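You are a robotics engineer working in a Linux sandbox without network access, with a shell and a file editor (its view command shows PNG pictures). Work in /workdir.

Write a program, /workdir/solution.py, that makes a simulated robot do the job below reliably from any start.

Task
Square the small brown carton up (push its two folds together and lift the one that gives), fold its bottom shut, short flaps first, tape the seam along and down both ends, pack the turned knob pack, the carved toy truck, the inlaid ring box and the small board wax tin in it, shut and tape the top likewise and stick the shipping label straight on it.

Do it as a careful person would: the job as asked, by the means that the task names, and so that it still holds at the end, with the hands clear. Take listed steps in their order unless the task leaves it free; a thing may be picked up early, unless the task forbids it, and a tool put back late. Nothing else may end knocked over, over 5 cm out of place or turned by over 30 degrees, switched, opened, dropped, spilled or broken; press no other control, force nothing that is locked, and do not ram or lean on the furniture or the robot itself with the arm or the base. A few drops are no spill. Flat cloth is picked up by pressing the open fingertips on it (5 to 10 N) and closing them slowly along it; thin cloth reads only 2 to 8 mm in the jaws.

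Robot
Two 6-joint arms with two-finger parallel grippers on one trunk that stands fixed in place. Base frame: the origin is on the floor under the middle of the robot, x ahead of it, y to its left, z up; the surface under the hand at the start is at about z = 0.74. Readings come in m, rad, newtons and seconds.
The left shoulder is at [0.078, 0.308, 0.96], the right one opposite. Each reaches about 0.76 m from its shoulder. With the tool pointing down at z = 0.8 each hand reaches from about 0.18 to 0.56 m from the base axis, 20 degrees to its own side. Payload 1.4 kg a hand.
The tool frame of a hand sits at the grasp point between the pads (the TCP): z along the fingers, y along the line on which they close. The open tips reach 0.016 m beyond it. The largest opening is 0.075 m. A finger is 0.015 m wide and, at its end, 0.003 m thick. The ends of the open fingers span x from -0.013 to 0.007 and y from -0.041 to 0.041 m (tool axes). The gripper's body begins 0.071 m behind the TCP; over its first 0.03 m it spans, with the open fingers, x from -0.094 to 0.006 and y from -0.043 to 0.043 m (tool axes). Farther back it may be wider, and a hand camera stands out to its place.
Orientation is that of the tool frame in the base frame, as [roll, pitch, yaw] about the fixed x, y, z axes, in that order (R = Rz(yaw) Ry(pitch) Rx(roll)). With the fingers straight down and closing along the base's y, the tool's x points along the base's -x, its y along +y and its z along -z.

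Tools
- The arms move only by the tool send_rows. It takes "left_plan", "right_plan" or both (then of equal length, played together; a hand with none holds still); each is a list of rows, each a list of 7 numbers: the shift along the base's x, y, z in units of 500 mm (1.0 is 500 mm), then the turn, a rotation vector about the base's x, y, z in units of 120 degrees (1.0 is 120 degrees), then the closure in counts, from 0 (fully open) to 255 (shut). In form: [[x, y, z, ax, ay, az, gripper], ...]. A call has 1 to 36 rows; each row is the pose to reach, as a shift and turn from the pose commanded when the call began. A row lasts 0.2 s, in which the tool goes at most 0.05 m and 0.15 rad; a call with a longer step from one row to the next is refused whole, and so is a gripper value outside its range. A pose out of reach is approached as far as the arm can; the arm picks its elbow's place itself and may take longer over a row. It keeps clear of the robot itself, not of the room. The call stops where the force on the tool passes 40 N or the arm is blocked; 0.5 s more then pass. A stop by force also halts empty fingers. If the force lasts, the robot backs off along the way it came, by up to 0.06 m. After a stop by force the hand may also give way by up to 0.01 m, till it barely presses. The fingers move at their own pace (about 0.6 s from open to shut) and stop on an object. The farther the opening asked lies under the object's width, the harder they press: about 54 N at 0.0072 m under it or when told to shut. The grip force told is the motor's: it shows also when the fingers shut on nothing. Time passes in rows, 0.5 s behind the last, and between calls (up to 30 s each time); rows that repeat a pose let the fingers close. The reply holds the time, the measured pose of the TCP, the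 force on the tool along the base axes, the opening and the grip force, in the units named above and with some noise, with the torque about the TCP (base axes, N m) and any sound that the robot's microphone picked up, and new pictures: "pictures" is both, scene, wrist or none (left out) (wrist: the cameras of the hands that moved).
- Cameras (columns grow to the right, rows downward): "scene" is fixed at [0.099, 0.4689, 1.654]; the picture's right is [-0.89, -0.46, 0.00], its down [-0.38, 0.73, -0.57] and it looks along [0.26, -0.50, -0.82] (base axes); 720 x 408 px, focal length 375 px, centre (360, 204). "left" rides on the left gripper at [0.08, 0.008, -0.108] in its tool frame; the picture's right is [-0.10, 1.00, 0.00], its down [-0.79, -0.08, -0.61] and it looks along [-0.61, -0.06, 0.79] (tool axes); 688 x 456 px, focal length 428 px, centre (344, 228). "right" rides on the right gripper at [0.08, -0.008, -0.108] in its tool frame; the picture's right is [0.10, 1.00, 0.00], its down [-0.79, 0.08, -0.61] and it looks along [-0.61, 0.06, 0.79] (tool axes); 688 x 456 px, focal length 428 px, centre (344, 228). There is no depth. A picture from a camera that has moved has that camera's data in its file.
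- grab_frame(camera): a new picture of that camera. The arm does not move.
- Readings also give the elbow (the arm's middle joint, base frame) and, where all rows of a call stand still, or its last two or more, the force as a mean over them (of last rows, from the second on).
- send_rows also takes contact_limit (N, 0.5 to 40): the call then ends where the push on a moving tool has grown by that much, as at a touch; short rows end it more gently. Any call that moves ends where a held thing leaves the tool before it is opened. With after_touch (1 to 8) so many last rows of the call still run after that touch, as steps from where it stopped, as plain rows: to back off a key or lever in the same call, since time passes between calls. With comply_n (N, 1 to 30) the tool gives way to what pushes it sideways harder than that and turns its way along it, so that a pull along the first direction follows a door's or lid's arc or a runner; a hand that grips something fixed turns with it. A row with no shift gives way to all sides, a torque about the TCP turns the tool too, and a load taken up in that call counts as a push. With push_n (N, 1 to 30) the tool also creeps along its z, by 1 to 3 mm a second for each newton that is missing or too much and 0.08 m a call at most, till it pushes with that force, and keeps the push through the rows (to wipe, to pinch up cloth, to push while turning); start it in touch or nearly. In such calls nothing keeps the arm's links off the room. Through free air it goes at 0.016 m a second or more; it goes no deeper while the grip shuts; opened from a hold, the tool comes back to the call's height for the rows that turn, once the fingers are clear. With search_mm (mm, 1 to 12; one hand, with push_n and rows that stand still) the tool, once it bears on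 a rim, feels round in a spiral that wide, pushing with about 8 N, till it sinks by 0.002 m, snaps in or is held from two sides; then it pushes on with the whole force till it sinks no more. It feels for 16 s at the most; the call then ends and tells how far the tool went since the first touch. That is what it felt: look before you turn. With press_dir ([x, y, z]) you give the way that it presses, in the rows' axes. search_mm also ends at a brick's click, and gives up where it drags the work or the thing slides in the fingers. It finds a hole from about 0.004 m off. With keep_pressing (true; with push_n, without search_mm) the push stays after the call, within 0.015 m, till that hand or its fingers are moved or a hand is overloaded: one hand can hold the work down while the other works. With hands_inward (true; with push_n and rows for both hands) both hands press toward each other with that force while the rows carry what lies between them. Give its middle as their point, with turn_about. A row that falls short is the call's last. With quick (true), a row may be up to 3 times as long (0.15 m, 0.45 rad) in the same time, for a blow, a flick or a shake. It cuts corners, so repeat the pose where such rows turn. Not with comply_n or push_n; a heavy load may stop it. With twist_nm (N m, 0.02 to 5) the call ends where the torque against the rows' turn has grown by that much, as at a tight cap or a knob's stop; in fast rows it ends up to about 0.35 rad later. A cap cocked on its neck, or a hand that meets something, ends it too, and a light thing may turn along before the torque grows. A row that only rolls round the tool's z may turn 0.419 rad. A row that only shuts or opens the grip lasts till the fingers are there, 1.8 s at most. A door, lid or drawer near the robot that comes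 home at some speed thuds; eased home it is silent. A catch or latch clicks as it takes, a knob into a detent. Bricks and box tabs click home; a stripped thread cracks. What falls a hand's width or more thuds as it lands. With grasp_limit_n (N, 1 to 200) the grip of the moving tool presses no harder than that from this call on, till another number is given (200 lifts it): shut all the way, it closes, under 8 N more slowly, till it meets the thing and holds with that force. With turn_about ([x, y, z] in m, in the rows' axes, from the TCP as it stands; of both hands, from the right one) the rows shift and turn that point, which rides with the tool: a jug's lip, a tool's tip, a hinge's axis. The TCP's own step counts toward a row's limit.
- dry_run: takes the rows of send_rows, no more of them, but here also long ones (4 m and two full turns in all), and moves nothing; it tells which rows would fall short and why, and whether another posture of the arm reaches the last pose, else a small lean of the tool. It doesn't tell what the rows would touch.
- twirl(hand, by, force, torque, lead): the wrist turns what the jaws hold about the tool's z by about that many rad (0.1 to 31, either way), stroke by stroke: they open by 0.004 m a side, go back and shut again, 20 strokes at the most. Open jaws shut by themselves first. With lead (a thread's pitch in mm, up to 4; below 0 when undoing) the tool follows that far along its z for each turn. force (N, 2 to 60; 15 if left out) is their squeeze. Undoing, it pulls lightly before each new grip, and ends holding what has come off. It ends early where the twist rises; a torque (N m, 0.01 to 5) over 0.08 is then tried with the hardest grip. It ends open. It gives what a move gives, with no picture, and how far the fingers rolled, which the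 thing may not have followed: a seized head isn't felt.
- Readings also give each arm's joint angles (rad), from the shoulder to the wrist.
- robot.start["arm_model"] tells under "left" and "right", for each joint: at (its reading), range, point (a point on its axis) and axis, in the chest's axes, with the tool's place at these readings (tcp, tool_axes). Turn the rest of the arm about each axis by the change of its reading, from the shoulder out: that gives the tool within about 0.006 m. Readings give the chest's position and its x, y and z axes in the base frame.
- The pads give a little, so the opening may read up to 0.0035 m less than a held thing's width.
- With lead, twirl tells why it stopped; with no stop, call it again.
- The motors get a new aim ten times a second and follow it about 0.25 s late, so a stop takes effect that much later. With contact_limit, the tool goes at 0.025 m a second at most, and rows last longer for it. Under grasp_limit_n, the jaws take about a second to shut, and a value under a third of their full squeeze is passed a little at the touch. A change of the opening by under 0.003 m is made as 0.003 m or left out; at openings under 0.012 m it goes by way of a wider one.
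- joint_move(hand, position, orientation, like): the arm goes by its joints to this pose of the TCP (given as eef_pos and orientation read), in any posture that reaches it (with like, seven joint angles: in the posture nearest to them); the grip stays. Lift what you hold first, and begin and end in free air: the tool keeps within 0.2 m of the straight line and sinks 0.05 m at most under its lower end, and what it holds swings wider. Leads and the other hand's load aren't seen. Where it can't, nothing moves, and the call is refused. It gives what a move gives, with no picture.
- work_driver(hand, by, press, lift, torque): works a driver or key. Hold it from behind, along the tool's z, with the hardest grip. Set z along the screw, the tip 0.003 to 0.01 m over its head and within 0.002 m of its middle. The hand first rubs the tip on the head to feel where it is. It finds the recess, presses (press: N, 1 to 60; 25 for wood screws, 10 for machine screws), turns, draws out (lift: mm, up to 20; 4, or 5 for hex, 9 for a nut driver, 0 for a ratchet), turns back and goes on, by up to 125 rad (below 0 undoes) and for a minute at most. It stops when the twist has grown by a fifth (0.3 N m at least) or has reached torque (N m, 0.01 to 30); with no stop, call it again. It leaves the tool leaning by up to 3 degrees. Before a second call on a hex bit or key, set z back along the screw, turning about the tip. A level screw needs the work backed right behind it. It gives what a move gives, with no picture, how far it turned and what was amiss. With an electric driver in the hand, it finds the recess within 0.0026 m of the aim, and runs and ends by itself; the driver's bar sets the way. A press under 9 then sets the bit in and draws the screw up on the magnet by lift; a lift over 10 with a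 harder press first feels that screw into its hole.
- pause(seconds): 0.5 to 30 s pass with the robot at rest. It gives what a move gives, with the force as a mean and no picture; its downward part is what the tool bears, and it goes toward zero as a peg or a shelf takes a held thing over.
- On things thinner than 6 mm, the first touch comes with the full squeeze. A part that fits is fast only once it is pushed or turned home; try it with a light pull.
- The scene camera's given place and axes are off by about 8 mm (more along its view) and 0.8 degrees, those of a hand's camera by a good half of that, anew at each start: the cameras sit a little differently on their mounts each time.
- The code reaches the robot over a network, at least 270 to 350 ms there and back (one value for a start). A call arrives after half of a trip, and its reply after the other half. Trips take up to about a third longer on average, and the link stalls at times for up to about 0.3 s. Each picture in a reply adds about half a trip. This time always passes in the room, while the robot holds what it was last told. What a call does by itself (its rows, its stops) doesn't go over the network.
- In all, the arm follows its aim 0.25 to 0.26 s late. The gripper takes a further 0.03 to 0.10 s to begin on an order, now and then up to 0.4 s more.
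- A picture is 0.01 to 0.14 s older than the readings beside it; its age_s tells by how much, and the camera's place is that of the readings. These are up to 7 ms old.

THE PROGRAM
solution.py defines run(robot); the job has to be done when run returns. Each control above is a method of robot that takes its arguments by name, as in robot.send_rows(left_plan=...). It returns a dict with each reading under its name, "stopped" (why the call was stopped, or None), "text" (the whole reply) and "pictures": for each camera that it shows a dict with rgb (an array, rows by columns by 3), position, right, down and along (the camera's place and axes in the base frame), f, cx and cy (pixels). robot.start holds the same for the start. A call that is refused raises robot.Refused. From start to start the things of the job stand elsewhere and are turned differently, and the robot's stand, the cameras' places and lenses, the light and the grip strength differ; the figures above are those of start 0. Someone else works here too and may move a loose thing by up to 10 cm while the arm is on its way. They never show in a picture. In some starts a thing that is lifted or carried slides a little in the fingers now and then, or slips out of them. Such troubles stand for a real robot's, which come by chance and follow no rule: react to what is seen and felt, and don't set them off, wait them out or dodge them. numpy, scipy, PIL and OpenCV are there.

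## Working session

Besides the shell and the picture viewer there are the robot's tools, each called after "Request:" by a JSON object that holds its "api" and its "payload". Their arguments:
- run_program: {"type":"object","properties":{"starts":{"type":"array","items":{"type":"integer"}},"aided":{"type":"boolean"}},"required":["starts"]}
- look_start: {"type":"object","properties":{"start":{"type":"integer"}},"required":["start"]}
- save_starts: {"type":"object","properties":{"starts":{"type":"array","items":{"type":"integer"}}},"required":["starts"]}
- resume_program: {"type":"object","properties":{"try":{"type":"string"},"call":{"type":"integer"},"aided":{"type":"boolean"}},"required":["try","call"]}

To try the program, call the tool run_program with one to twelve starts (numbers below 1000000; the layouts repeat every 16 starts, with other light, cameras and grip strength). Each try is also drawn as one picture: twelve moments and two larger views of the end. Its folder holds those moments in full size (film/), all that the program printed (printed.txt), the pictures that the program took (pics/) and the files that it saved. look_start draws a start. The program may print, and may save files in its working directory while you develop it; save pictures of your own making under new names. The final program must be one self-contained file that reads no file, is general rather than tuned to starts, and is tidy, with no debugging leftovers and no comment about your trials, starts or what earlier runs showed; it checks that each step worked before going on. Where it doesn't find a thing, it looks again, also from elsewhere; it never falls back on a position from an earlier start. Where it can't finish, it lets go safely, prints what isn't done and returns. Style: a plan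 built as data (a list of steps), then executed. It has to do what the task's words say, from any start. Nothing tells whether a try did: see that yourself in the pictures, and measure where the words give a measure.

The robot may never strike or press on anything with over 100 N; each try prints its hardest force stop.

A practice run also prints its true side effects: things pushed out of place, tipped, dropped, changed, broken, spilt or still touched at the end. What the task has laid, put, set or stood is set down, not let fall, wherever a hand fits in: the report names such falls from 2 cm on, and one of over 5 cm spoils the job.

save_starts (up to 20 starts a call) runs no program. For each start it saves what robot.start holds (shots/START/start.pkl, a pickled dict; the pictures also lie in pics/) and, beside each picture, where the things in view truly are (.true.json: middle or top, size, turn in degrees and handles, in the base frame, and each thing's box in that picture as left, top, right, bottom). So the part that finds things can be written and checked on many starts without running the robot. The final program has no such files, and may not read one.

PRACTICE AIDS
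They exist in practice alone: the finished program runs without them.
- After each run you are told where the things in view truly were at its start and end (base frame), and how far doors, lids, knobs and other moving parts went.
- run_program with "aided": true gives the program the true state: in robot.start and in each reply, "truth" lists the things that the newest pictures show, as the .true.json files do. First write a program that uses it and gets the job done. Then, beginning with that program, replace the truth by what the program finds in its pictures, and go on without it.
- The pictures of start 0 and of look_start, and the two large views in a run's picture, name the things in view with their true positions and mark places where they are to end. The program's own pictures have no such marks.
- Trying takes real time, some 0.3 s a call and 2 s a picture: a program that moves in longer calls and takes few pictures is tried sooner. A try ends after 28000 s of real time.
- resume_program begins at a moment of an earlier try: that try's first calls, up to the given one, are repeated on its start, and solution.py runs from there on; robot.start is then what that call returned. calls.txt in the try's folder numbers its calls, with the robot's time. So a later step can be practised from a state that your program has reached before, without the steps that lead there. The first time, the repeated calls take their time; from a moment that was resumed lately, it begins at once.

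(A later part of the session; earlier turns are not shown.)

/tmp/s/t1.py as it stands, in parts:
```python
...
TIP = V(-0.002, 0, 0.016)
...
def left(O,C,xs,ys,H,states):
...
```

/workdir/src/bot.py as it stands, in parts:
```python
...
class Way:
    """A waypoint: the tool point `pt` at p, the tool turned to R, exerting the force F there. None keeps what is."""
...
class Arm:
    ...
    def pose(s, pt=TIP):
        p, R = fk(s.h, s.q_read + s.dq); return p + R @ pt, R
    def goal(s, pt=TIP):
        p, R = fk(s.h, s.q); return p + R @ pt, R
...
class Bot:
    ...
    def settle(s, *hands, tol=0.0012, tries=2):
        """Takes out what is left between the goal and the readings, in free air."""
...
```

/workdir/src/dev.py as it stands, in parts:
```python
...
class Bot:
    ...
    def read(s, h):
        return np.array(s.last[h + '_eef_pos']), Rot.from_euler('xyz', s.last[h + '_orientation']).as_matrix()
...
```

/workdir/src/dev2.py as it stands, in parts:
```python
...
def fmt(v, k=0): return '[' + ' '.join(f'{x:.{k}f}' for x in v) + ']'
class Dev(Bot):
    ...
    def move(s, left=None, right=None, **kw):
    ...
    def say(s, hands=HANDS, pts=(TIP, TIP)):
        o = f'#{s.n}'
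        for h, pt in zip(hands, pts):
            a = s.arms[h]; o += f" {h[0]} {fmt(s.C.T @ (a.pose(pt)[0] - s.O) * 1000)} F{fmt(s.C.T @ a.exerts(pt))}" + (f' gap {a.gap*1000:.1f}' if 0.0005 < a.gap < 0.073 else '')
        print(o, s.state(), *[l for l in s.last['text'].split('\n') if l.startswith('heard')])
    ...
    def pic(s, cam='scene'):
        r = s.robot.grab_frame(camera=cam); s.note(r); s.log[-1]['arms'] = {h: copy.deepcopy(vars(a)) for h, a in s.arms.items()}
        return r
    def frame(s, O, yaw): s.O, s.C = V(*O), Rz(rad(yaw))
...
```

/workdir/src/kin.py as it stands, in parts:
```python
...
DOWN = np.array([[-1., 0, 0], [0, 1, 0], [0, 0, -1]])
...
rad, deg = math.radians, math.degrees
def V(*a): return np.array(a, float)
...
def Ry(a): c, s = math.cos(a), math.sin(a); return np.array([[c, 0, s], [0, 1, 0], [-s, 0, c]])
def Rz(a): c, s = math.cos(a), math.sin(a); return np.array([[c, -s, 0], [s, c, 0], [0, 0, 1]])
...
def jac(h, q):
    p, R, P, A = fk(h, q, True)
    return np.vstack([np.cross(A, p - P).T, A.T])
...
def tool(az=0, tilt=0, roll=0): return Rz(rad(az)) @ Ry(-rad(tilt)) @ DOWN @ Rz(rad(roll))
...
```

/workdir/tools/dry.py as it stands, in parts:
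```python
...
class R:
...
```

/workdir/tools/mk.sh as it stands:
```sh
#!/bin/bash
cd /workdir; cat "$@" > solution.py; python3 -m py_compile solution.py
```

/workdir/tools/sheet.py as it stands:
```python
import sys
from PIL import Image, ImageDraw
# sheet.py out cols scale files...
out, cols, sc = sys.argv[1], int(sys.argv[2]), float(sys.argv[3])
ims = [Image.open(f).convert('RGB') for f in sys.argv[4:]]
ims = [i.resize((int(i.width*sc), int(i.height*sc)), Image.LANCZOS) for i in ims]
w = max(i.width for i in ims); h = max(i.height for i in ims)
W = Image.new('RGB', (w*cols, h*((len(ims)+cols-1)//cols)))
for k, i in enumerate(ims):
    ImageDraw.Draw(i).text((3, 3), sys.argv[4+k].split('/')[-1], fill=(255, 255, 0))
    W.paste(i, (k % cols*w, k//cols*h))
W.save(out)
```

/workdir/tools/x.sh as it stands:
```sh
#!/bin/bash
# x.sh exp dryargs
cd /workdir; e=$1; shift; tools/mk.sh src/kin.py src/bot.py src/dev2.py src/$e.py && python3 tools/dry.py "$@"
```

Request:
{"api": "run_program", "payload": {"starts": [9], "aided": true}}

```text
start 9: the program ran to its end; ended at 78 s after 40 calls; force stops 5, the hardest at 40 N; side effects: gp carton back is still touched; picture: runs/059_start9/film.png
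truly, at the start (base frame, m): small brown carton middle [0.464, -0.133, 0.742], turned -95.0 degrees; turned knob pack middle [0.32, 0.332, 0.758], turned -18.0 degrees; small brown carton inside top [0.419, -0.129, 0.818], turned -95.0 degrees; carved toy truck middle [0.323, 0.158, 0.759], turned -51.0 degrees; inlaid ring box middle [0.426, 0.146, 0.759], turned -104.0 degrees; small board wax tin middle [0.573, 0.263, 0.755], turned -50.0 degrees; shipping label middle [0.575, 0.106, 0.815], turned -115.0 degrees; small brown carton left bottom flap middle [0.382, -0.091, 0.748], turned to 0.0 degrees (shut 90.0, open 0.0); small brown carton front bottom flap middle [0.375, -0.125, 0.742], turned to 0.0 degrees (shut 90.0, open 0.0); small brown carton left wall middle [0.467, -0.098, 0.748], turned to 2.0 degrees (shut 90.0, open 0.0); small brown carton back bottom flap middle [0.362, -0.274, 0.751], turned to 0.0 degrees (shut 90.0, open 0.0); small brown carton left top flap middle [0.552, -0.106, 0.748], turned to 0.0 degrees (shut 90.0, open 0.0); small brown carton back wall middle [0.45, -0.283, 0.751], turned to 178.0 degrees (shut 90.0, open 0.0); small brown carton front top flap middle [0.552, -0.141, 0.742], turned to 0.0 degrees (shut 90.0, open 0.0); label feeder middle [0.599, 0.095, 0.777], turned -115.0 degrees; small brown carton back top flap middle [0.538, -0.291, 0.751], turned to 0.0 degrees (shut 90.0, open 0.0)
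truly, at the end (base frame, m): small brown carton middle [0.567, -0.199, 0.746], turned -121.0 degrees; turned knob pack middle [0.32, 0.332, 0.758], turned -18.0 degrees; small brown carton inside top [0.527, -0.179, 0.822], turned -121.0 degrees; carved toy truck middle [0.323, 0.158, 0.759], turned -51.0 degrees; inlaid ring box middle [0.426, 0.146, 0.759], turned -104.0 degrees; small board wax tin middle [0.573, 0.263, 0.755], turned -50.0 degrees; shipping label middle [0.575, 0.106, 0.815], turned -115.0 degrees; small brown carton back wall middle [0.491, -0.328, 0.749], turned to 178.0 degrees (shut 90.0, open 0.0); small brown carton front bottom flap middle [0.491, -0.154, 0.746], turned to 1.1 degrees (shut 90.0, open 0.0); small brown carton left bottom flap middle [0.512, -0.126, 0.754], turned to -0.7 degrees (shut 90.0, open 0.0); small brown carton back bottom flap middle [0.414, -0.283, 0.75], turned to -0.4 degrees (shut 90.0, open 0.0); small brown carton back top flap middle [0.567, -0.373, 0.75], turned to -0.1 degrees (shut 90.0, open 0.0); small brown carton left wall middle [0.585, -0.169, 0.753], turned to 2.0 degrees (shut 90.0, open 0.0); red tape gun middle [0.466, -0.529, 0.769], turned -3.0 degrees; small brown carton front top flap middle [0.643, -0.244, 0.746], turned to 0.9 degrees (shut 90.0, open 0.0); small brown carton left top flap middle [0.658, -0.212, 0.754], turned to -0.5 degrees (shut 90.0, open 0.0)
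truly, parts that move: small brown carton left bottom flap turns from 90 (shut) to 0 (open) degrees: 0 at the start, -0.7 to 0 on the way, -0.7 at the end; small brown carton front bottom flap turns from 90 (shut) to 0 (open) degrees: 0 at the start, -0.2 to 1.1 on the way, 1.1 at the end; small brown carton left wall turns from 90 (shut) to 0 (open) degrees: 2 at the start, 2 to 2 on the way, 2 at the end; small brown carton back bottom flap turns from 90 (shut) to 0 (open) degrees: 0 at the start, -0.5 to 0.5 on the way, -0.4 at the end; small brown carton left top flap turns from 90 (shut) to 0 (open) degrees: 0 at the start, -0.5 to 0 on the way, -0.5 at the end; small brown carton back wall turns from 90 (shut) to 0 (open) degrees: 178 at the start, 178 to 178 on the way, 178 at the end; small brown carton front top flap turns from 90 (shut) to 0 (open) degrees: 0 at the start, 0 to 0.9 on the way, 0.9 at the end; small brown carton back top flap turns from 90 (shut) to 0 (open) degrees: 0 at the start, -0.1 to 0 on the way, -0.1 at the end
-21 12] F[2 2 -14] lW=2 c[468 -136 746] -95 t2
#9 l [64 -85 22] F[-1 0 -1] r [172 -20 12] F[2 0 -14] lW=2 c[470 -137 746] -96 t2
-- 40 90 1 70
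#12 l [70 -139 19] F[2 2 -5] lW=2 c[470 -137 746] -96 t2
#13 l [75 -115 20] F[1 2 -3] r [173 -19 12] F[2 2 -14] lW=2 c[472 -138 746] -96 t2
#14 l [64 -82 22] F[-1 0 0] r [173 -18 12] F[2 0 -14] lW=2 c[476 -139 746] -97 t2
-- 30 90 1 70
#17 l [67 -142 18] F[2 2 -6] bb=0 lW=2 c[475 -139 746] -97 t2
#18 l [75 -117 20] F[1 3 -4] r [174 -17 12] F[2 2 -14] lW=2 c[477 -139 746] -97 t2
#19 l [62 -79 21] F[-1 0 0] r [174 -17 12] F[2 0 -14] lW=2 c[480 -140 746] -98 t2
-- 40 70 1 70
#22 l [60 -146 8] F[3 4 -6] lW=2 c[479 -140 746] -98 t2
  NOTE stopped in row 5 (left hand): the force on the tool passed its limit at 40 N (the readings are from after the stop); the commanded pose is now the measured one []
#23 l [69 -133 14] F[0 0 0] r [186 7 16] F[0 0 0] fb=1 lb=-0 lW=2 c[493 -143 743] -101 t1
#24 l [66 -117 9] F[3 9 -5] r [188 6 12] F[-0 -3 -9] lb=-0 lW=2 c[503 -146 746] -104 t2
-- 40 110 1 70
  NOTE stopped in row 5 (left hand): the force on the tool passed its limit at 40 N (the readings are from after the stop); the commanded pose is now the measured one []
#27 l [60 -147 10] F[0 0 0] lb=-0 lW=2 c[503 -147 745] -104 t2
#28 l [65 -129 8] F[5 9 -8] r [188 6 12] F[-1 -2 -9] lb=-0 lW=2 c[511 -154 746] -106 t2
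#29 l [58 -105 10] F[4 8 -4] r [195 9 12] F[-2 -4 -9] bb=-0 lb=-0 lW=2 c[537 -172 746] -113 t2
-- 45 90 -1 70
  NOTE stopped in row 5 (left hand): the force on the tool passed its limit at 40 N (the readings are from after the stop); the commanded pose is now the measured one []
#32 l [58 -148 9] F[0 0 0] lb=-0 lW=2 c[537 -172 745] -113 t2
#33 l [62 -123 11] F[6 11 -7] r [187 6 12] F[-1 -2 -9] lb=-0 lW=2 c[549 -183 746] -116 t2
#34 l [57 -109 12] F[5 12 -6] r [190 8 12] F[-1 -4 -9] ft=1 lb=-0 lW=2 c[562 -194 746] -119 t2
-- 40 90 1 25
#37 l [14 -145 5] F[2 5 -7] ft=1 lb=-0 lW=2 c[562 -195 746] -119 t2
  NOTE stopped in row 2 (left hand): the force on the tool passed its limit at 40 N (the readings are from after the stop); the commanded pose is now the measured one []
#38 l [15 -142 7] F[0 0 0] r [182 -3 14] F[0 0 0] ft=1 lb=-0 lW=2 c[562 -195 746] -119 t2
  NOTE stopped in row 7 (left hand): the force on the tool passed its limit at 40 N (the readings are from after the stop); the commanded pose is now the measured one []
#39 l [16 -134 7] F[0 0 0] r [183 -1 14] F[0 0 0] fb=1 ft=1 lb=-1 lt=-0 lW=2 c[567 -199 746] -121 t2
```

```bash
cd /workdir; head -12 runs/059_start9/printed.txt; ls runs/059_start9/film; python3 tools/sheet.py pics/a.png 2 1.0 runs/059_start9/film/*0[2357]*.png
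```

```text
-- 48 90 1 70
#7 l [73 -137 20] F[-1 -1 -3] lW=2 c[466 -136 746] -95 t2
#8 l [74 -109 21] F[-1 -0 -2] r [171 -21 12] F[2 2 -14] lW=2 c[468 -136 746] -95 t2
#9 l [64 -85 22] F[-1 0 -1] r [172 -20 12] F[2 0 -14] lW=2 c[470 -137 746] -96 t2
-- 40 90 1 70
#12 l [70 -139 19] F[2 2 -5] lW=2 c[470 -137 746] -96 t2
#13 l [75 -115 20] F[1 2 -3] r [173 -19 12] F[2 2 -14] lW=2 c[472 -138 746] -96 t2
#14 l [64 -82 22] F[-1 0 0] r [173 -18 12] F[2 0 -14] lW=2 c[476 -139 746] -97 t2
-- 30 90 1 70
#17 l [67 -142 18] F[2 2 -6] bb=0 lW=2 c[475 -139 746] -97 t2
#18 l [75 -117 20] F[1 3 -4] r [174 -17 12] F[2 2 -14] lW=2 c[477 -139 746] -97 t2
#19 l [62 -79 21] F[-1 0 0] r [174 -17 12] F[2 0 -14] lW=2 c[480 -140 746] -98 t2
00_0s.png
01_7s.png
02_19s.png
03_25s.png
04_31s.png
05_37s.png
06_48s.png
07_54s.png
08_61s.png
09_66s.png
10_76s.png
11_78s.png
```

View /workdir/pics/a.png

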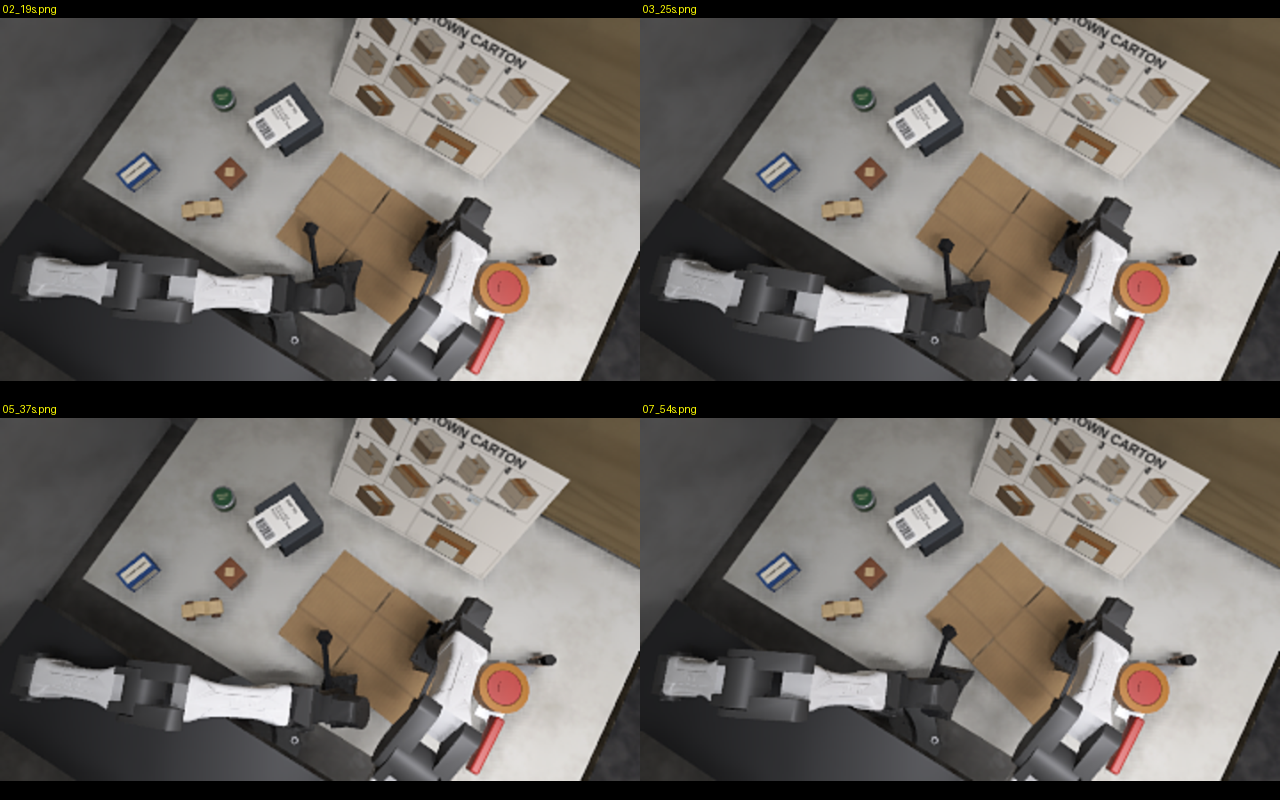

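```bash
cd /workdir; cat > src/e33.py <<'E'
def make(robot): return Dev(robot, 9)
def main(b):
    W, F = b.W, b.F
    def fr(): b.frame((*b.T['carton']['centre'][:2], 0.74), b.T['carton']['yaw'])
    b.quiet = True; b.move(left=Way(V(0.3, 0.2, 0.95), tool(-30, 20), joints=True), right=Way(V(0.36, -0.42, 0.92), DOWN, 255, joints=True))
    for g, az, tilt, x, hz in ((0, -15, 35, -50, 6), (0, -15, 35, 0, 7), (255, -15, 35, -50, 4), (255, -15, 45, 0, 4), (0, -15, 25, -50, 6)):
        fr(); R = b.C @ tool(90 + az, tilt, 90 + az * 0.8); print('--', g, tilt, x, hz); b.quiet = True
        pt = TIP + V(0, 0.039 if g == 0 else 0, 0) * -np.sign(R[2, 1])
        b.move(left=Way(W(x, -142, 30), R, g, pt=pt, joints=True), hold=1)
        b.move(left=Way(W(x, -142, 0), F=(0, 0, -3), pt=pt), step=0.012, hold=1); b.say(['left'], [pt]); z0 = b.left.pose(pt)[0][2] * 1000 - 740
        b.move(left=Way(W(x, -138, z0 + hz), pt=pt), hold=1); b.settle('left', tol=0.0007); b.quiet = False
        b.move(left=Way(W(x, -112, z0 + hz), pt=pt), step=0.006, hold=1)
        b.move(left=Way(W(x, -112, z0 + 3), F=(0, 0, -7), pt=pt), step=0.005, hold=2); print('   dz', round(b.left.pose(pt)[0][2] * 1000 - 740 - z0, 1)); b.quiet = True
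        if tilt != 25: b.move(left=[Way(W(x, -115, 12), pt=pt), Way(W(x, -135, 30), pt=pt)], step=0.012)
    fr(); b.quiet = False
    Rr = b.C @ Ry(rad(30)) @ Rz(rad(90)) @ DOWN
    b.move(right=Way(W(280, -60, 30), Rr, joints=True)); b.move(right=Way(W(280, -60, 0), F=(0, 0, -2)), step=0.012, hold=1)
    b.move(right=Way(W(258, -60, 0), F=F(-2, 0, -1)), step=0.008, hold=1)
    for x, z in ((256, 10), (254, 22), (250, 36), (244, 52)): b.move(right=Way(W(x, -60, z), F=F(-3, 0, 1)), step=0.008, hold=1); b.say(['left'], [pt])
    b.pic()
E
tools/x.sh e33 9
```

```text
  TIGHT left -0.009 #27 l
  TIGHT left -0.015   TIG
  TIGHT left -0.015   TIG
  TIGHT left -0.015 #31 l
dry ok
```

```bash
cd /workdir; cat src/vis0.py; cat tools/cal1.py; cat tools/common.py tools/truth.py
```

```text
CL, CW, CH, CT = 0.22, 0.15, 0.101, 0.0035
FL_LONG, FL_SHORT, SLOT = 0.0755, 0.0755, 0.0035
def carton_boxes(skew, flaps):
    """Boxes (centre, axes, half) in the front wall's frame (origin on its outer face). flaps: bottom F,R,B,L then top F,R,B,L."""
    c, s = math.cos(skew), math.sin(skew)
    P = [V(-CL / 2, 0, CT), V(CL / 2, 0, CT)]
    P += [P[1] + CW * V(c, 0, s), P[0] + CW * V(c, 0, s)]
    out = []; Y = V(0, 1, 0)
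    for i in range(4):
        a, b = P[i], P[(i + 1) % 4]; w = np.linalg.norm(b - a); u = (b - a) / w
        n = np.cross(u, Y); long = i % 2 == 0
        hh = CH / 2 if long else CH / 2 - CT
        out.append(((a + b) / 2 - n * CT / 2, np.c_[u, Y, n], V(w / 2, hh, CT / 2)))
        for k, sg in enumerate((-1, 1)):
            f = flaps[4 * k + i]; ln = FL_LONG if long else FL_SHORT
            d = sg * Y * math.cos(f) + n * math.sin(f); m = n * math.cos(f) - sg * Y * math.sin(f)
            out.append(((a + b) / 2 + sg * hh * Y + d * ln / 2 - m * CT / 2, np.c_[u, d, m], V(w / 2 - SLOT, ln / 2, CT / 2)))
    return out
def placed(boxes, R, t): return [(R @ c + t, R @ A, h) for c, A, h in boxes]
SIGNS = np.array([[a, b, c] for a in (-1, 1) for b in (-1, 1) for c in (-1, 1)], float)
EDGES = [(i, j) for i in range(8) for j in range(i) if bin(i ^ j).count('1') == 1]
def corners(boxes): return np.array([c + (SIGNS * h) @ A.T for c, A, h in boxes])
class View:
    def __init__(s, pic):
        s.rgb = pic['rgb']; s.f = pic['f']; s.c = V(pic['cx'] - 0.5, pic['cy'] - 0.5)
        u, _, vt = np.linalg.svd(np.array([pic['right'], pic['down'], pic['along']]).T)
        s.R = u @ vt; s.p = V(*pic['position'])
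    def px(s, X):
        v = (np.asarray(X) - s.p) @ s.R
        return v[..., :2] / np.maximum(v[..., 2:], 0.01) * s.f + s.c
    def ray(s, uv):
        uv = (np.asarray(uv, float) - s.c) / s.f
        return np.concatenate([uv, np.ones_like(uv[..., :1])], -1) @ s.R.T
    def on_z(s, uv, z):
        d = s.ray(uv)
        return s.p + d * ((z - s.p[2]) / d[..., 2:])
def ray_hits(o, D, boxes):
    """Least t at which each ray o + t D meets a box (inf: none)."""
    best = np.full(len(D), np.inf)
    for c, A, h in boxes:
        oo = (o - c) @ A; dd = D @ A; dd[np.abs(dd) < 1e-9] = 1e-9
        a = (-h - oo) / dd; b = (h - oo) / dd
        t0 = np.minimum(a, b).max(1); t1 = np.maximum(a, b).min(1)
        best = np.where((t0 < t1) & (t0 > 0), np.minimum(best, t0), best)
    return best
def outline(view, boxes, gap=0.008):
    """Samples on the outline: (box, corner i, corner j, share), outward normals."""
    C = corners(boxes); S = []
    for b in range(len(boxes)):
        for i, j in EDGES:
            n = int(np.linalg.norm(C[b, i] - C[b, j]) / gap)
            S += [(b, i, j, (k + 0.5) / n) for k in range(n)]
    S = np.array(S); ix = S[:, :3].astype(int)
    A, B = C[ix[:, 0], ix[:, 1]], C[ix[:, 0], ix[:, 2]]
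    X = A + (B - A) * S[:, 3:]; uv = view.px(X); d = view.px(X + (B - A) * 0.01) - uv
    d /= np.linalg.norm(d, axis=1)[:, None] + 1e-9; n = d[:, ::-1] * [1, -1]
    hit = lambda k: np.isfinite(ray_hits(view.p, view.ray(uv + n * k), boxes))
    a, b, a2, b2 = hit(0.15), hit(-0.15), hit(4), hit(-4)
    ok = (a != b) & (a2 == a) & (b2 == b) & (((X - view.p) @ view.R[:, 2]) > 0.03)
    n[a] *= -1
    return S[ok], n[ok]
def at(boxes, S):
    C = corners(boxes); ix = S[:, :3].astype(int)
    return C[ix[:, 0], ix[:, 1]] * (1 - S[:, 3:]) + C[ix[:, 0], ix[:, 2]] * S[:, 3:]
def seek(field, uv, n, reach, w=3):
    """Offset along n of the step from 1 to 0 in field (nan: unknown)."""
    k = np.arange(-reach - w, reach + w + 1)
    g = (uv[:, None] + n[:, None] * k[None, :, None]).astype('float32')
    prof = cv2.remap(field, g[..., 0], g[..., 1], cv2.INTER_LINEAR, borderMode=cv2.BORDER_CONSTANT, borderValue=np.nan)
    m = 2 * reach + 1
    sc = sum(prof[:, w - j:w - j + m] - prof[:, w + j:w + j + m] for j in range(1, w + 1)) / w
    sc = np.nan_to_num(sc, nan=-1)
    i = np.argmax(sc - 0.3 * np.abs(k[w:-w]) / reach, 1).clip(1, m - 2); r = np.arange(len(uv))
    a, b, c = sc[r, i - 1], sc[r, i], sc[r, i + 1]
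    return i - reach + np.clip(0.5 * (c - a) / np.maximum(2 * b - a - c, 1e-3), -1, 1), (b > 0.5) & (np.minimum(a, c) > 0)
import sys, pickle
exec(open('src/base0.py').read()); exec(open('src/vis0.py').read())
from scipy.optimize import least_squares
run=sys.argv[1]
L=pickle.load(open(run+'/log.pkl','rb'))
T={t['name'].replace('small brown ',''):t for r in L for t in r.get('truth',[])}
a=V(*T['carton left wall']['centre']);b=V(*T['carton back wall']['centre']);yaw=math.atan2(*(b-a)[1::-1])
R=Rz(yaw);t=a-R@V(-0.035,0,0);t[2]=0.74
B=placed(carton_boxes(rad(2),[0]*8),R,t)
P=[]
for r in L[1:]:
    for c,p in (r.get('pictures') or {}).items():
        v=View(p);v.cam=c;v.r=r;P.append(v)
masks={}
for c in('left','right'):
    st=np.array([p.rgb.max(2) for p in P if p.cam==c]); m=(np.percentile(st,70,axis=0)<80).astype('uint8')
    masks[c]=cv2.dilate(m,np.ones((7,7),'uint8'))>0
out=[];ims=[]
for v in P:
    f=v.rgb.astype('float32')+1;gray=f[(f.min(2)>120)&(f.max(2)/f.min(2)<1.25)].mean(0);f/=gray
    f=cv2.GaussianBlur(f,(0,0),0.7)
    c=(f[...,0]-f[...,2])/f.sum(2);h=(f[...,0]-f[...,1])/(f[...,0]-f[...,2]+1e-6)
    F=np.clip(c/0.2,0,1);F[c>0.32]=np.nan
    if v.cam in masks:F[masks[v.cam]]=np.nan
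    v.F=F;v.R0=v.R.copy();v.p0=v.p.copy()
def setv(v,x): v.R=rotv(x[3:])@v.R0;v.p=v.p0+x[:3]
def setq(v,x):
    h=v.cam;K=Kin(L[0]['arm_model'][h],V(0,0,.96));q=np.array(v.r[h+'_joint angles'])[[0,1,3,4,5,6]]
    p0,R0=K.fk(q);p1,R1=K.fk(q+x[:6]);D=R1@R0.T
    v.R=D@v.R0@rotv(x[9:12]);v.p=p1+D@(v.p0-p0)+v.R@x[6:9]
def fit(Vs,setf,x,sig,reaches):
    x0=x.copy()
    for reach in reaches:
        D=[]
        for v in Vs:
            setf(v,x);S,n=outline(v,B);X=at(B,S);uv=v.px(X);d,ok=seek(v.F,uv,n,reach)
            D.append((X[ok],n[ok],(uv+n*d[:,None])[ok]))
        def res(y):
            o=[]
            for v,(X,n,u) in zip(Vs,D): setf(v,y);o.append(((v.px(X)-u)*n).sum(1))
            return np.concatenate(o+[(y-x0)/sig])
        r=least_squares(res,x,loss='cauchy',f_scale=max(1,reach/6),max_nfev=8,x_scale=sig);x=r.x
    for v in Vs:setf(v,x)
    return x,r.fun[:-len(x)],r
for h in('right','left'):
    Vs=[v for v in P if v.cam==h]
    x,f,_=fit(Vs,setq,np.zeros(12),np.r_[[0.05]*6,[0.003]*3,[0.005]*3],[60,60,40,25,15,8,5])
    print(h,'dq',np.round(np.degrees(x[:6]),2),'mount',np.round(x[6:9]*1000,1),np.round(np.degrees(x[9:]),2),'med',np.median(np.abs(f)))
    for v in Vs:
        setq(v,x);R0,p0=v.R0,v.p0;v.R0=v.R.copy();v.p0=v.p.copy()
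        y,f,r=fit([v],setv,np.zeros(6),np.r_[[0.01]*3,[0.03]*3],[15,8,5,4])
        sd=np.sqrt(np.diag(np.linalg.inv(r.jac.T@r.jac)))
        q=np.array(v.r[h+'_joint angles'])[[0,1,3,4,5,6]]
        print('  ',len(f),'%.2f'%np.median(np.abs(f)),np.round(y[:3]*1000),np.round(np.degrees(y[3:]),1),'sd %.1f'%np.degrees(sd[3:].max()),np.round(q,1))
        out.append((h,q,p0,R0,v.p,v.R,r.jac.T@r.jac,v.r))
        im=v.rgb.copy();S,n=outline(v,B,0.003)
        for u in v.px(at(B,S)):cv2.circle(im,tuple(np.round(u).astype(int)),1,(255,0,255),-1)
        ims.append(im)
v=P[0];y,f,r=fit([v],setv,np.zeros(6),np.r_[[0.008]*3,[0.014]*3],[15,8,5,4]);print('scene',np.round(y[:3]*1000),np.round(np.degrees(y[3:]),1),np.median(np.abs(f)))
cv2.imwrite('pics/a.png',np.vstack([np.hstack(ims[k:k+2]) for k in(0,4,18)])[...,::-1])
pickle.dump(out,open(run+'/cal.pkl','wb'))
import sys
for f in ('kin','dev','vis0'): exec(open(f'/workdir/src/{f}.py').read())
MOUNT={9:{'right':([-1.1,-5,-0.6],[-0.44,-0.05,-0.03]),'left':([-0.5,0.9,9.2],[0.36,0.02,1.33])},15:{'right':([1.2,4.9,8.5],[0.26,-0.32,-0.13]),'left':([-1.9,-6.7,9.2],[-0.26,0.02,1.27])}}
SCENE={9:([-29,-1,1],[0.1,-2.4,0.4]),15:([-22,-1,8],[-0.3,-0.1,0.1])}
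def views(run,start=9):
    L=pickle.load(open(f'/workdir/runs/{run}/log.pkl','rb'));out=[];last=L[0]
    for r in L[1:]:
        if 'left_eef_pos' in r:last=r
        for c,p in (r.get('pictures') or {}).items():
            v=View(p);v.cam=c;v.r=r;v.n=r['n']
            if c=='scene':
                v.p=v.p+V(*SCENE[start][0])/1000;v.R=rotv(np.radians(SCENE[start][1]))@v.R
            else:
                q=np.array(last[c+'_joint angles'])[[0,1,3,4,5,6]];p0,R0=fk(c,q);p1,R1=fk(c,q+np.radians(DQ[start][c]));D=R1@R0.T
                v.R=D@v.R@rotv(np.radians(MOUNT[start][c][1]));v.p=p1+D@(v.p-p0)+v.R@V(*MOUNT[start][c][0])/1000;v.tool=(p1,R1)
            out.append(v)
    return out
def plane(v,o,ex,ey,xs,ys):
    X,Y=np.meshgrid(xs,ys);uv=v.px(o+X[...,None]*ex+Y[...,None]*ey).astype('float32')
    return cv2.remap(v.rgb,uv[...,0],uv[...,1],cv2.INTER_CUBIC)
def save(im,name='a'): cv2.imwrite(f'/workdir/pics/{name}.png',np.ascontiguousarray(im[...,::-1]))
import json,glob,numpy as np,math
XE=[.242,.18,.297,.166,.345,.184,.242,.28,.30,.226,.23,.2,.195,.184,.16,.2]
def things(k):
    T={}
    for f in glob.glob(f'/workdir/shots/{k}/pics/*.true.json'):
        for t in json.load(open(f))['things']: T[t['name'].replace('small brown ','')]=t
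    return T
```

```bash
cd /workdir; sed -i 's/(0, -15, 25, -50, 6)/(0, -25, 38, -40, 6)/; s/if tilt != 25/if tilt != 38/' src/e33.py; tools/x.sh e33 9
```

```text
  TIGHT left -0.009 #27 l
  TIGHT left -0.015   TIG
  TIGHT left -0.015   TIG
  TIGHT left -0.015 #31 l
dry ok
```

```bash
cd /workdir; sed -i 's/(255, -15, 45, 0, 4)/(255, -30, 42, -20, 4)/' src/e33.py; tools/x.sh e33 9
```

```text
dry ok
```

Request:
{"api": "run_program", "payload": {"starts": [9], "aided": true}}

```text
start 9: the program ran to its end; ended at 77 s after 48 calls; force stops 2, the hardest at 40 N; side effects: none; picture: runs/060_start9/film.png
truly, at the start (base frame, m): small brown carton middle [0.464, -0.133, 0.742], turned -95.0 degrees; turned knob pack middle [0.32, 0.332, 0.758], turned -18.0 degrees; small brown carton inside top [0.419, -0.129, 0.818], turned -95.0 degrees; carved toy truck middle [0.323, 0.158, 0.759], turned -51.0 degrees; inlaid ring box middle [0.426, 0.146, 0.759], turned -104.0 degrees; small board wax tin middle [0.573, 0.263, 0.755], turned -50.0 degrees; shipping label middle [0.575, 0.106, 0.815], turned -115.0 degrees; small brown carton left bottom flap middle [0.382, -0.091, 0.748], turned to 0.0 degrees (shut 90.0, open 0.0); small brown carton front bottom flap middle [0.375, -0.125, 0.742], turned to 0.0 degrees (shut 90.0, open 0.0); small brown carton left wall middle [0.467, -0.098, 0.748], turned to 2.0 degrees (shut 90.0, open 0.0); small brown carton back bottom flap middle [0.362, -0.274, 0.751], turned to 0.0 degrees (shut 90.0, open 0.0); small brown carton left top flap middle [0.552, -0.106, 0.748], turned to 0.0 degrees (shut 90.0, open 0.0); small brown carton back wall middle [0.45, -0.283, 0.751], turned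 to 178.0 degrees (shut 90.0, open 0.0); small brown carton front top flap middle [0.552, -0.141, 0.742], turned to 0.0 degrees (shut 90.0, open 0.0); label feeder middle [0.599, 0.095, 0.777], turned -115.0 degrees; small brown carton back top flap middle [0.538, -0.291, 0.751], turned to 0.0 degrees (shut 90.0, open 0.0)
truly, at the end (base frame, m): small brown carton middle [0.542, -0.163, 0.742], turned -118.0 degrees; turned knob pack middle [0.32, 0.332, 0.758], turned -18.0 degrees; small brown carton inside top [0.503, -0.142, 0.819], turned -118.0 degrees; carved toy truck middle [0.323, 0.158, 0.759], turned -51.0 degrees; inlaid ring box middle [0.426, 0.146, 0.759], turned -104.0 degrees; small board wax tin middle [0.573, 0.263, 0.755], turned -50.0 degrees; shipping label middle [0.575, 0.106, 0.815], turned -115.0 degrees; small brown carton left bottom flap middle [0.483, -0.092, 0.748], turned to 0.4 degrees (shut 90.0, open 0.0); small brown carton front bottom flap middle [0.463, -0.121, 0.742], turned to -0.1 degrees (shut 90.0, open 0.0); small brown carton right bottom flap middle [0.381, -0.287, 0.744], turned to -0.0 degrees (shut 90.0, open 0.0); small brown carton right wall middle [0.456, -0.327, 0.744], turned to 2.0 degrees (shut 90.0, open 0.0); small brown carton left wall middle [0.558, -0.132, 0.748], turned to 2.0 degrees (shut 90.0, open 0.0); small brown carton back bottom flap middle [0.394, -0.254, 0.751], turned to 0.0 degrees (shut 90.0, open 0.0); small brown carton back wall middle [0.473, -0.295, 0.751], turned to 178.0 degrees (shut 90.0, open 0.0); small brown carton back top flap middle [0.551, -0.337, 0.751], turned to 0.0 degrees (shut 90.0, open 0.0); red tape gun middle [0.476, -0.512, 0.769], turned 0.0 degrees
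truly, parts that move: small brown carton left bottom flap turns from 90 (shut) to 0 (open) degrees: 0 at the start, 0 to 0.5 on the way, 0.4 at the end; small brown carton front bottom flap turns from 90 (shut) to 0 (open) degrees: 0 at the start, -0.1 to 0 on the way, -0.1 at the end; small brown carton left wall turns from 90 (shut) to 0 (open) degrees: 2 at the start, 2 to 2 on the way, 2 at the end; small brown carton back bottom flap turns from 90 (shut) to 0 (open) degrees: 0 at the start, 0 to 0 on the way, 0 at the end; small brown carton left top flap turns from 90 (shut) to 0 (open) degrees: 0 at the start, 0 to 0 on the way, 0 at the end; small brown carton back wall turns from 90 (shut) to 0 (open) degrees: 178 at the start, 178 to 178 on the way, 178 at the end; small brown carton front top flap turns from 90 (shut) to 0 (open) degrees: 0 at the start, 0 to 0.1 on the way, 0.1 at the end; small brown carton back top flap turns from 90 (shut) to 0 (open) degrees: 0 at the start, 0 to 0 on the way, 0 at the end
-- 0 35 -50 6
#3 l [-56 -148 4] F[1 2 -6] lW=2 c[464 -133 742] -95 t0
#7 l [-51 -115 9] F[-0 0 -0] lW=2 c[476 -138 742] -99 t0
#8 l [-50 -117 6] F[-0 1 -7] lW=2 c[476 -138 742] -99 t0
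   dz 1.3
-- 0 35 0 7
#11 l [-5 -148 5] F[1 3 -6] lW=2 c[476 -138 742] -99 t0
#15 l [-2 -115 12] F[0 0 0] lW=2 c[490 -144 742] -102 t0
#16 l [-1 -118 7] F[-0 1 -7] lW=2 c[490 -144 742] -102 t0
   dz 1.7
-- 255 35 -50 4
#19 l [-51 -147 4] F[1 3 -6] lW=2 c[490 -144 742] -102 t0
#23 l [-50 -113 9] F[0 1 -1] lW=2 c[504 -153 742] -106 t0
#24 l [-48 -115 6] F[-0 1 -7] lW=2 c[504 -153 742] -106 t0
   dz 1.8
-- 255 42 -20 4
  NOTE stopped in row 4 (left hand): the force on the tool passed its limit at 40 N (the readings are from after the stop); the commanded pose is now the measured one []
#27 l [-21 -142 12] F[0 0 0] lW=2 c[504 -153 742] -106 t0
#31 l [-20 -114 16] F[-0 0 0] lW=2 c[517 -164 742] -110 t0
#32 l [-18 -117 12] F[-1 0 -6] lb=0 lW=2 c[517 -164 742] -110 t0
   dz -0.2
-- 0 38 -40 6
#35 l [-44 -153 4] F[2 5 -8] lW=2 c[518 -165 742] -110 t0
#39 l [-43 -119 6] F[0 1 -0] lW=2 c[532 -170 742] -115 t0
#40 l [-41 -121 3] F[-0 1 -7] lW=2 c[532 -170 742] -115 t0
   dz -1.0
#41 r [281 -62 29] F[-0 -0 1] lW=2 c[532 -170 742] -115 t0
#42 r [283 -60 3] F[-1 0 -4] lW=2 c[532 -170 742] -115 t0
  NOTE stopped in row 4 (right hand): the force on the tool passed its limit at 40 N (the readings are from after the stop); the commanded pose is now the measured one []
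#43 r [271 -58 6] F[0 0 0] lW=2 c[533 -170 742] -115 t0
#44 r [247 -64 11] F[-0 0 2] lW=2 c[542 -163 742] -118 t0
#44 l [-29 -135 7] F[0 0 -0] lW=2 c[542 -163 742] -118 t0
#45 r [244 -65 22] F[-0 0 2] lW=2 c[542 -163 742] -118 t0
#45 l [-29 -135 6] F[0 0 -0] lW=2 c[542 -163 742] -118 t0
#46 r [239 -61 38] F[-0 1 1] lW=2 c[542 -163 742] -118 t0
#46 l [-29 -136 6] F[0 0 -0] lW=2 c[542 -163 742] -118 t0
#47 r [233 -61 56] F[-0 0 1] lW=2 c[542 -163 742] -118 t0
#47 l [-29 -136 6] F[0 0 -0] lW=2 c[542 -163 742] -118 t0
```

```bash
cd /workdir; cat > /tmp/a.py <<'E'
import pickle,numpy as np
exec(open('src/kin.py').read())
L=pickle.load(open('runs/060_start9/log.pkl','rb'))
for r in L:
    if r['n'] in (2,3,7,8,11,19,26,27,28,35,40,41,42,43,44):
        h='left' if r['n']<41 else 'right'
        q=np.array(r[h+'_joint angles'])[[0,1,3,4,5,6]]
        print(r['n'],r[h+'_wrist_force'],r[h+'_wrist_torque'],np.round(np.degrees(q)),'sv',np.round(np.linalg.svd(jac(h,q))[1][-1],3))
print([r['text'] for r in L if r['n']==43][0][-700:])
E
python3 /tmp/a.py; sed -n '43,44p' runs/060_start9/calls.txt | cut -c1-600
```

```text
2 [-1.0, 2.9, 0.2] [0.01, 0.07, -0.02] [ 65.  40. 100.  10. 114. -39.] sv 0.135
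3 [-2.9, 2.3, 8.6] [0.14, 0.36, 0.0] [ 65.  43. 101.   6. 114. -39.] sv 0.137
7 [-2.2, 2.9, 1.6] [0.03, 0.05, 0.06] [ 61.  45.  96.   8. 112. -42.] sv 0.131
8 [-4.9, 4.6, 10.9] [0.09, 0.31, 0.04] [ 61.  45.  96.   7. 111. -42.] sv 0.131
11 [-2.5, 3.2, 8.3] [0.21, 0.33, 0.04] [ 66.  50.  88.  12. 112. -42.] sv 0.12
19 [-5.2, 2.6, 11.1] [0.1, 0.11, 0.07] [ 63.  43. 107.  -3. 110. -47.] sv 0.145
26 [0.9, -3.2, -1.9] [0.03, 0.04, 0.04] [ 60.  40. 112. -17.  99. -55.] sv 0.153
27 [0.0, -0.3, 0.4] [0.02, -0.05, 0.01] [ 60.  43. 112. -20.  99. -55.] sv 0.153
28 [-0.9, 0.1, -1.0] [-0.05, -0.04, 0.05] [ 60.  42. 111. -17.  98. -55.] sv 0.152
35 [-4.1, 1.7, 13.1] [0.39, 0.64, 0.0] [ 54.  44. 100.  -3.  94. -62.] sv 0.138
40 [-4.7, 3.3, 12.7] [0.19, 0.39, 0.06] [ 52.  48.  92.  -1.  93. -64.] sv 0.128
41 [2.3, -1.1, -0.2] [-0.02, 0.04, 0.03] [-34.  38. 108.  40.  60.  -7.] sv 0.141
42 [0.2, -1.1, 6.6] [-0.08, 0.03, 0.09] [-34.  42. 109.  35.  60.  -7.] sv 0.141
43 [-0.9, 0.2, 0.2] [0.05, -0.03, 0.0] [-33.  42. 109.  34.  59.  -4.] sv 0.141
44 [0.7, -2.1, -1.2] [-0.02, 0.03, 0.05] [-30.  41. 111.  33.  57.  -1.] sv 0.141
[0.194, 0.1291, 1.136]
right_eef_pos: [0.3619, -0.3969, 0.7585]
right_orientation: [2.602, -0.044, 2.628]
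right_wrist_force: [-0.9, 0.2, 0.2]
right_wrist_torque: [0.05, -0.03, 0.0]
right_finger_gap: 0.0
right_grip_force: 0.1
right_joint angles: [-0.574, 0.726, 0.0, 1.906, 0.588, 1.035, -0.07]
right_elbow: [0.2241, -0.4058, 1.157]
right joints allow a turn about the tool's z of: [2.269, -2.094]
chest position: [-0.0001, 0.0001, 0.9601]
chest axes: [[1.0, 0.0, 0.0], [0.0, 1.0, 0.0], [0.0, 0.0, 1.0]]
stops so far: 2, the hardest at 40 N
stopped in row 4 (right hand): the force on the tool passed its limit at 40 N (the readings are from after the stop); the commanded pose is now the measured one
43 70.3 s send_rows
44 71.7 s send_rows
```

```bash
cd /workdir; cat > src/e34.py <<'E'
def make(robot): return Dev(robot, 9)
def main(b):
    W, F = b.W, b.F
    def fr(): b.frame((*b.T['carton']['centre'][:2], 0.74), b.T['carton']['yaw'])
    b.quiet = True; b.move(left=Way(V(0.3, 0.2, 0.95), tool(-30, 20), joints=True), right=Way(V(0.36, -0.42, 0.92), DOWN, 255, joints=True)); fr()
    def probe(x, y, R, pt, f=4):
        b.move(left=[Way(b.left.goal(pt)[0] + V(0, 0, 0.016), pt=pt), Way(W(x, y - 5, 22), pt=pt)], step=0.012)
        b.move(left=[Way(W(x, y - 2, 13), pt=pt), Way(W(x, y, 7), pt=pt), Way(F=(0, 0, -f), pt=pt), Way(F=(0, 0, -f), pt=pt)], step=0.004)
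        return b.C.T @ (b.left.pose(pt)[0] - b.O) * 1000
    for g, az, tilt, x in ((0, -15, 33, -40), (255, -15, 35, -20)):
        R = b.C @ tool(90 + az, tilt, 90 + az * 0.8); pt = TIP + V(0, 0.039 if g == 0 else 0, 0) * -np.sign(R[2, 1])
        b.move(left=Way(W(x, -142, 40), R, g, pt=pt, joints=True), hold=1); b.move(left=Way(W(x, -142, 15), pt=pt)); P = []
        for y in range(-134, -113, 2):
            p = probe(x, y, R, pt); P.append((y, p[2])); print(y, fmt(p, 1), fmt(V(*b.T['carton']['centre']) * 1000))
        b.move(left=Way(W(x, -142, 40), pt=pt))
    y = max(y for y, z in P if z < P[0][1] + 4.5); print('take', y, fmt(probe(x, y, R, pt), 1))
    b.quiet = False; b.move(left=Way(F=F(1, 0, -9)), hold=1)
    Rr = b.C @ Ry(rad(30)) @ Rz(rad(90)) @ DOWN
    b.move(right=Way(W(282, -60, 20), Rr, joints=True)); b.move(right=Way(W(275, -60, 2)), step=0.004, hold=1)
    b.move(right=Way(W(259, -60, 2), F=F(-2, 0, 0)), step=0.004, hold=1)
    for a in (6, 12, 20, 30, 45, 60):
        r = rad(a); b.move(right=Way(W(110 + 148 * math.cos(r), -60, 148 * math.sin(r) - 4), F=F(-3, 0, 1.5 * math.cos(r))), step=0.008, hold=1); b.say(['left'])
    b.pic()
E
tools/x.sh e34 9
```

```text
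dry ok
```

Request:
{"api": "run_program", "payload": {"starts": [9], "aided": true}}

```text
start 9: the program ran to its end; ended at 116 s after 64 calls; force stops 0; side effects: gp carton front bottom is still touched; gp carton right bottom is still touched; picture: runs/061_start9/film.png
truly, at the start (base frame, m): small brown carton middle [0.464, -0.133, 0.742], turned -95.0 degrees; turned knob pack middle [0.32, 0.332, 0.758], turned -18.0 degrees; small brown carton inside top [0.419, -0.129, 0.818], turned -95.0 degrees; carved toy truck middle [0.323, 0.158, 0.759], turned -51.0 degrees; inlaid ring box middle [0.426, 0.146, 0.759], turned -104.0 degrees; small board wax tin middle [0.573, 0.263, 0.755], turned -50.0 degrees; shipping label middle [0.575, 0.106, 0.815], turned -115.0 degrees; small brown carton left bottom flap middle [0.382, -0.091, 0.748], turned to 0.0 degrees (shut 90.0, open 0.0); small brown carton front bottom flap middle [0.375, -0.125, 0.742], turned to 0.0 degrees (shut 90.0, open 0.0); small brown carton left wall middle [0.467, -0.098, 0.748], turned to 2.0 degrees (shut 90.0, open 0.0); small brown carton back bottom flap middle [0.362, -0.274, 0.751], turned to 0.0 degrees (shut 90.0, open 0.0); small brown carton left top flap middle [0.552, -0.106, 0.748], turned to 0.0 degrees (shut 90.0, open 0.0); small brown carton back wall middle [0.45, -0.283, 0.751], turned to 178.0 degrees (shut 90.0, open 0.0); small brown carton front top flap middle [0.552, -0.141, 0.742], turned to 0.0 degrees (shut 90.0, open 0.0); label feeder middle [0.599, 0.095, 0.777], turned -115.0 degrees; small brown carton back top flap middle [0.538, -0.291, 0.751], turned to 0.0 degrees (shut 90.0, open 0.0)
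truly, at the end (base frame, m): small brown carton middle [0.479, -0.141, 0.743], turned -97.0 degrees; turned knob pack middle [0.32, 0.332, 0.758], turned -18.0 degrees; carved toy truck middle [0.323, 0.158, 0.759], turned -51.0 degrees; inlaid ring box middle [0.426, 0.146, 0.759], turned -104.0 degrees; small board wax tin middle [0.573, 0.263, 0.755], turned -50.0 degrees; shipping label middle [0.575, 0.106, 0.815], turned -115.0 degrees; small brown carton front bottom flap middle [0.391, -0.129, 0.742], turned to 1.1 degrees (shut 90.0, open 0.0); small brown carton right bottom flap middle [0.375, -0.275, 0.808], turned to 0.0 degrees (shut 90.0, open 0.0); small brown carton left bottom flap middle [0.404, -0.054, 0.81], turned to 0.4 degrees (shut 90.0, open 0.0); small brown carton right wall middle [0.459, -0.286, 0.81], turned to 62.3 degrees (shut 90.0, open 0.0); small brown carton back bottom flap middle [0.38, -0.198, 0.878], turned to 0.0 degrees (shut 90.0, open 0.0); small brown carton back wall middle [0.468, -0.209, 0.879], turned to 117.7 degrees (shut 90.0, open 0.0); small brown carton left wall middle [0.488, -0.064, 0.812], turned to 62.3 degrees (shut 90.0, open 0.0); small brown carton right top flap middle [0.543, -0.297, 0.812], turned to -0.0 degrees (shut 90.0, open 0.0); small brown carton back top flap middle [0.556, -0.221, 0.881], turned to 0.0 degrees (shut 90.0, open 0.0); small brown carton front top flap middle [0.568, -0.152, 0.745], turned to 0.0 degrees (shut 90.0, open 0.0)
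truly, parts that move: small brown carton left bottom flap turns from 90 (shut) to 0 (open) degrees: 0 at the start, -0.1 to 0.5 on the way, 0.4 at the end; small brown carton front bottom flap turns from 90 (shut) to 0 (open) degrees: 0 at the start, -0.1 to 1.1 on the way, 1.1 at the end; small brown carton left wall turns from 90 (shut) to 0 (open) degrees: 2 at the start, 2 to 62.3 on the way, 62.3 at the end; small brown carton back bottom flap turns from 90 (shut) to 0 (open) degrees: 0 at the start, 0 to 0 on the way, 0 at the end; small brown carton left top flap turns from 90 (shut) to 0 (open) degrees: 0 at the start, 0 to 0 on the way, 0 at the end; small brown carton back wall turns from 90 (shut) to 0 (open) degrees: 178 at the start, 117.7 to 178 on the way, 117.7 at the end; small brown carton front top flap turns from 90 (shut) to 0 (open) degrees: 0 at the start, 0 to 0 on the way, 0 at the end; small brown carton back top flap turns from 90 (shut) to 0 (open) degrees: 0 at the start, 0 to 0 on the way, 0 at the end
-134 [-41.0 -137.3 4.8] [464 -133 742]
-132 [-41.5 -135.3 6.4] [464 -133 742]
-130 [-40.0 -132.4 7.4] [464 -134 742]
-128 [-39.8 -130.9 7.6] [465 -134 742]
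-126 [-41.1 -129.1 7.5] [466 -135 742]
-124 [-39.1 -126.4 12.2] [468 -136 742]
-122 [-40.3 -127.2 7.3] [469 -137 742]
-120 [-37.2 -121.8 12.5] [469 -138 742]
-118 [-38.1 -119.3 12.7] [470 -139 742]
-116 [-38.5 -118.4 12.7] [471 -140 742]
-114 [-37.8 -115.9 12.7] [472 -141 742]
-134 [-19.1 -137.1 5.8] [472 -140 742]
-132 [-19.9 -134.1 5.4] [472 -140 742]
-130 [-20.3 -132.7 5.4] [472 -140 742]
-128 [-19.0 -130.3 5.5] [472 -140 742]
-126 [-19.1 -128.7 5.7] [472 -140 742]
-124 [-19.4 -125.4 8.3] [472 -140 742]
-122 [-18.1 -123.4 8.2] [472 -140 742]
-120 [-18.3 -123.6 8.0] [473 -141 742]
-118 [-17.6 -120.5 8.5] [474 -141 742]
-116 [-19.5 -118.6 8.3] [476 -142 742]
-114 [-18.6 -116.9 7.9] [478 -143 742]
take -114 [-19.0 -115.9 8.2]
#54 l [-18 -118 6] F[1 1 -9] lW=2 c[478 -143 742] -98 t0
#55 r [283 -57 20] F[-0 -0 -0] lW=2 c[478 -143 742] -98 t0
#56 r [277 -60 6] F[-1 0 -2] lW=2 c[478 -143 742] -98 t0
#57 r [264 -57 7] F[-4 -0 -4] lW=2 c[478 -143 742] -98 t0
#58 r [262 -56 11] F[-4 -1 0] lW=3 c[479 -142 742] -98 t0
#58 l [-19 -117 6] F[1 1 -9] lW=3 c[479 -142 742] -98 t0
#59 r [260 -54 25] F[-4 -1 1] lW=9 c[479 -141 742] -97 t0
#59 l [-19 -117 6] F[1 1 -9] lW=9 c[479 -141 742] -97 t0
#60 r [255 -54 44] F[-4 -1 1] lW=16 c[479 -141 742] -97 t0
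#60 l [-19 -117 6] F[1 1 -10] lW=16 c[479 -141 742] -97 t0
#61 r [245 -54 69] F[-4 -1 0] lW=27 c[479 -141 742] -97 t0
#61 l [-19 -117 6] F[1 1 -10] lW=27 c[479 -141 742] -97 t0
#62 r [221 -54 102] F[-5 -1 -0] lW=43 c[479 -141 742] -97 t0
#62 l [-19 -117 6] F[1 1 -10] lW=43 c[479 -141 742] -97 t0
#63 r [182 -57 127] F[-3 -1 -1] fb=1 lW=62 c[479 -141 743] -97 t1
#63 l [-19 -117 6] F[1 1 -10] fb=1 lW=62 c[479 -141 743] -97 t1
```

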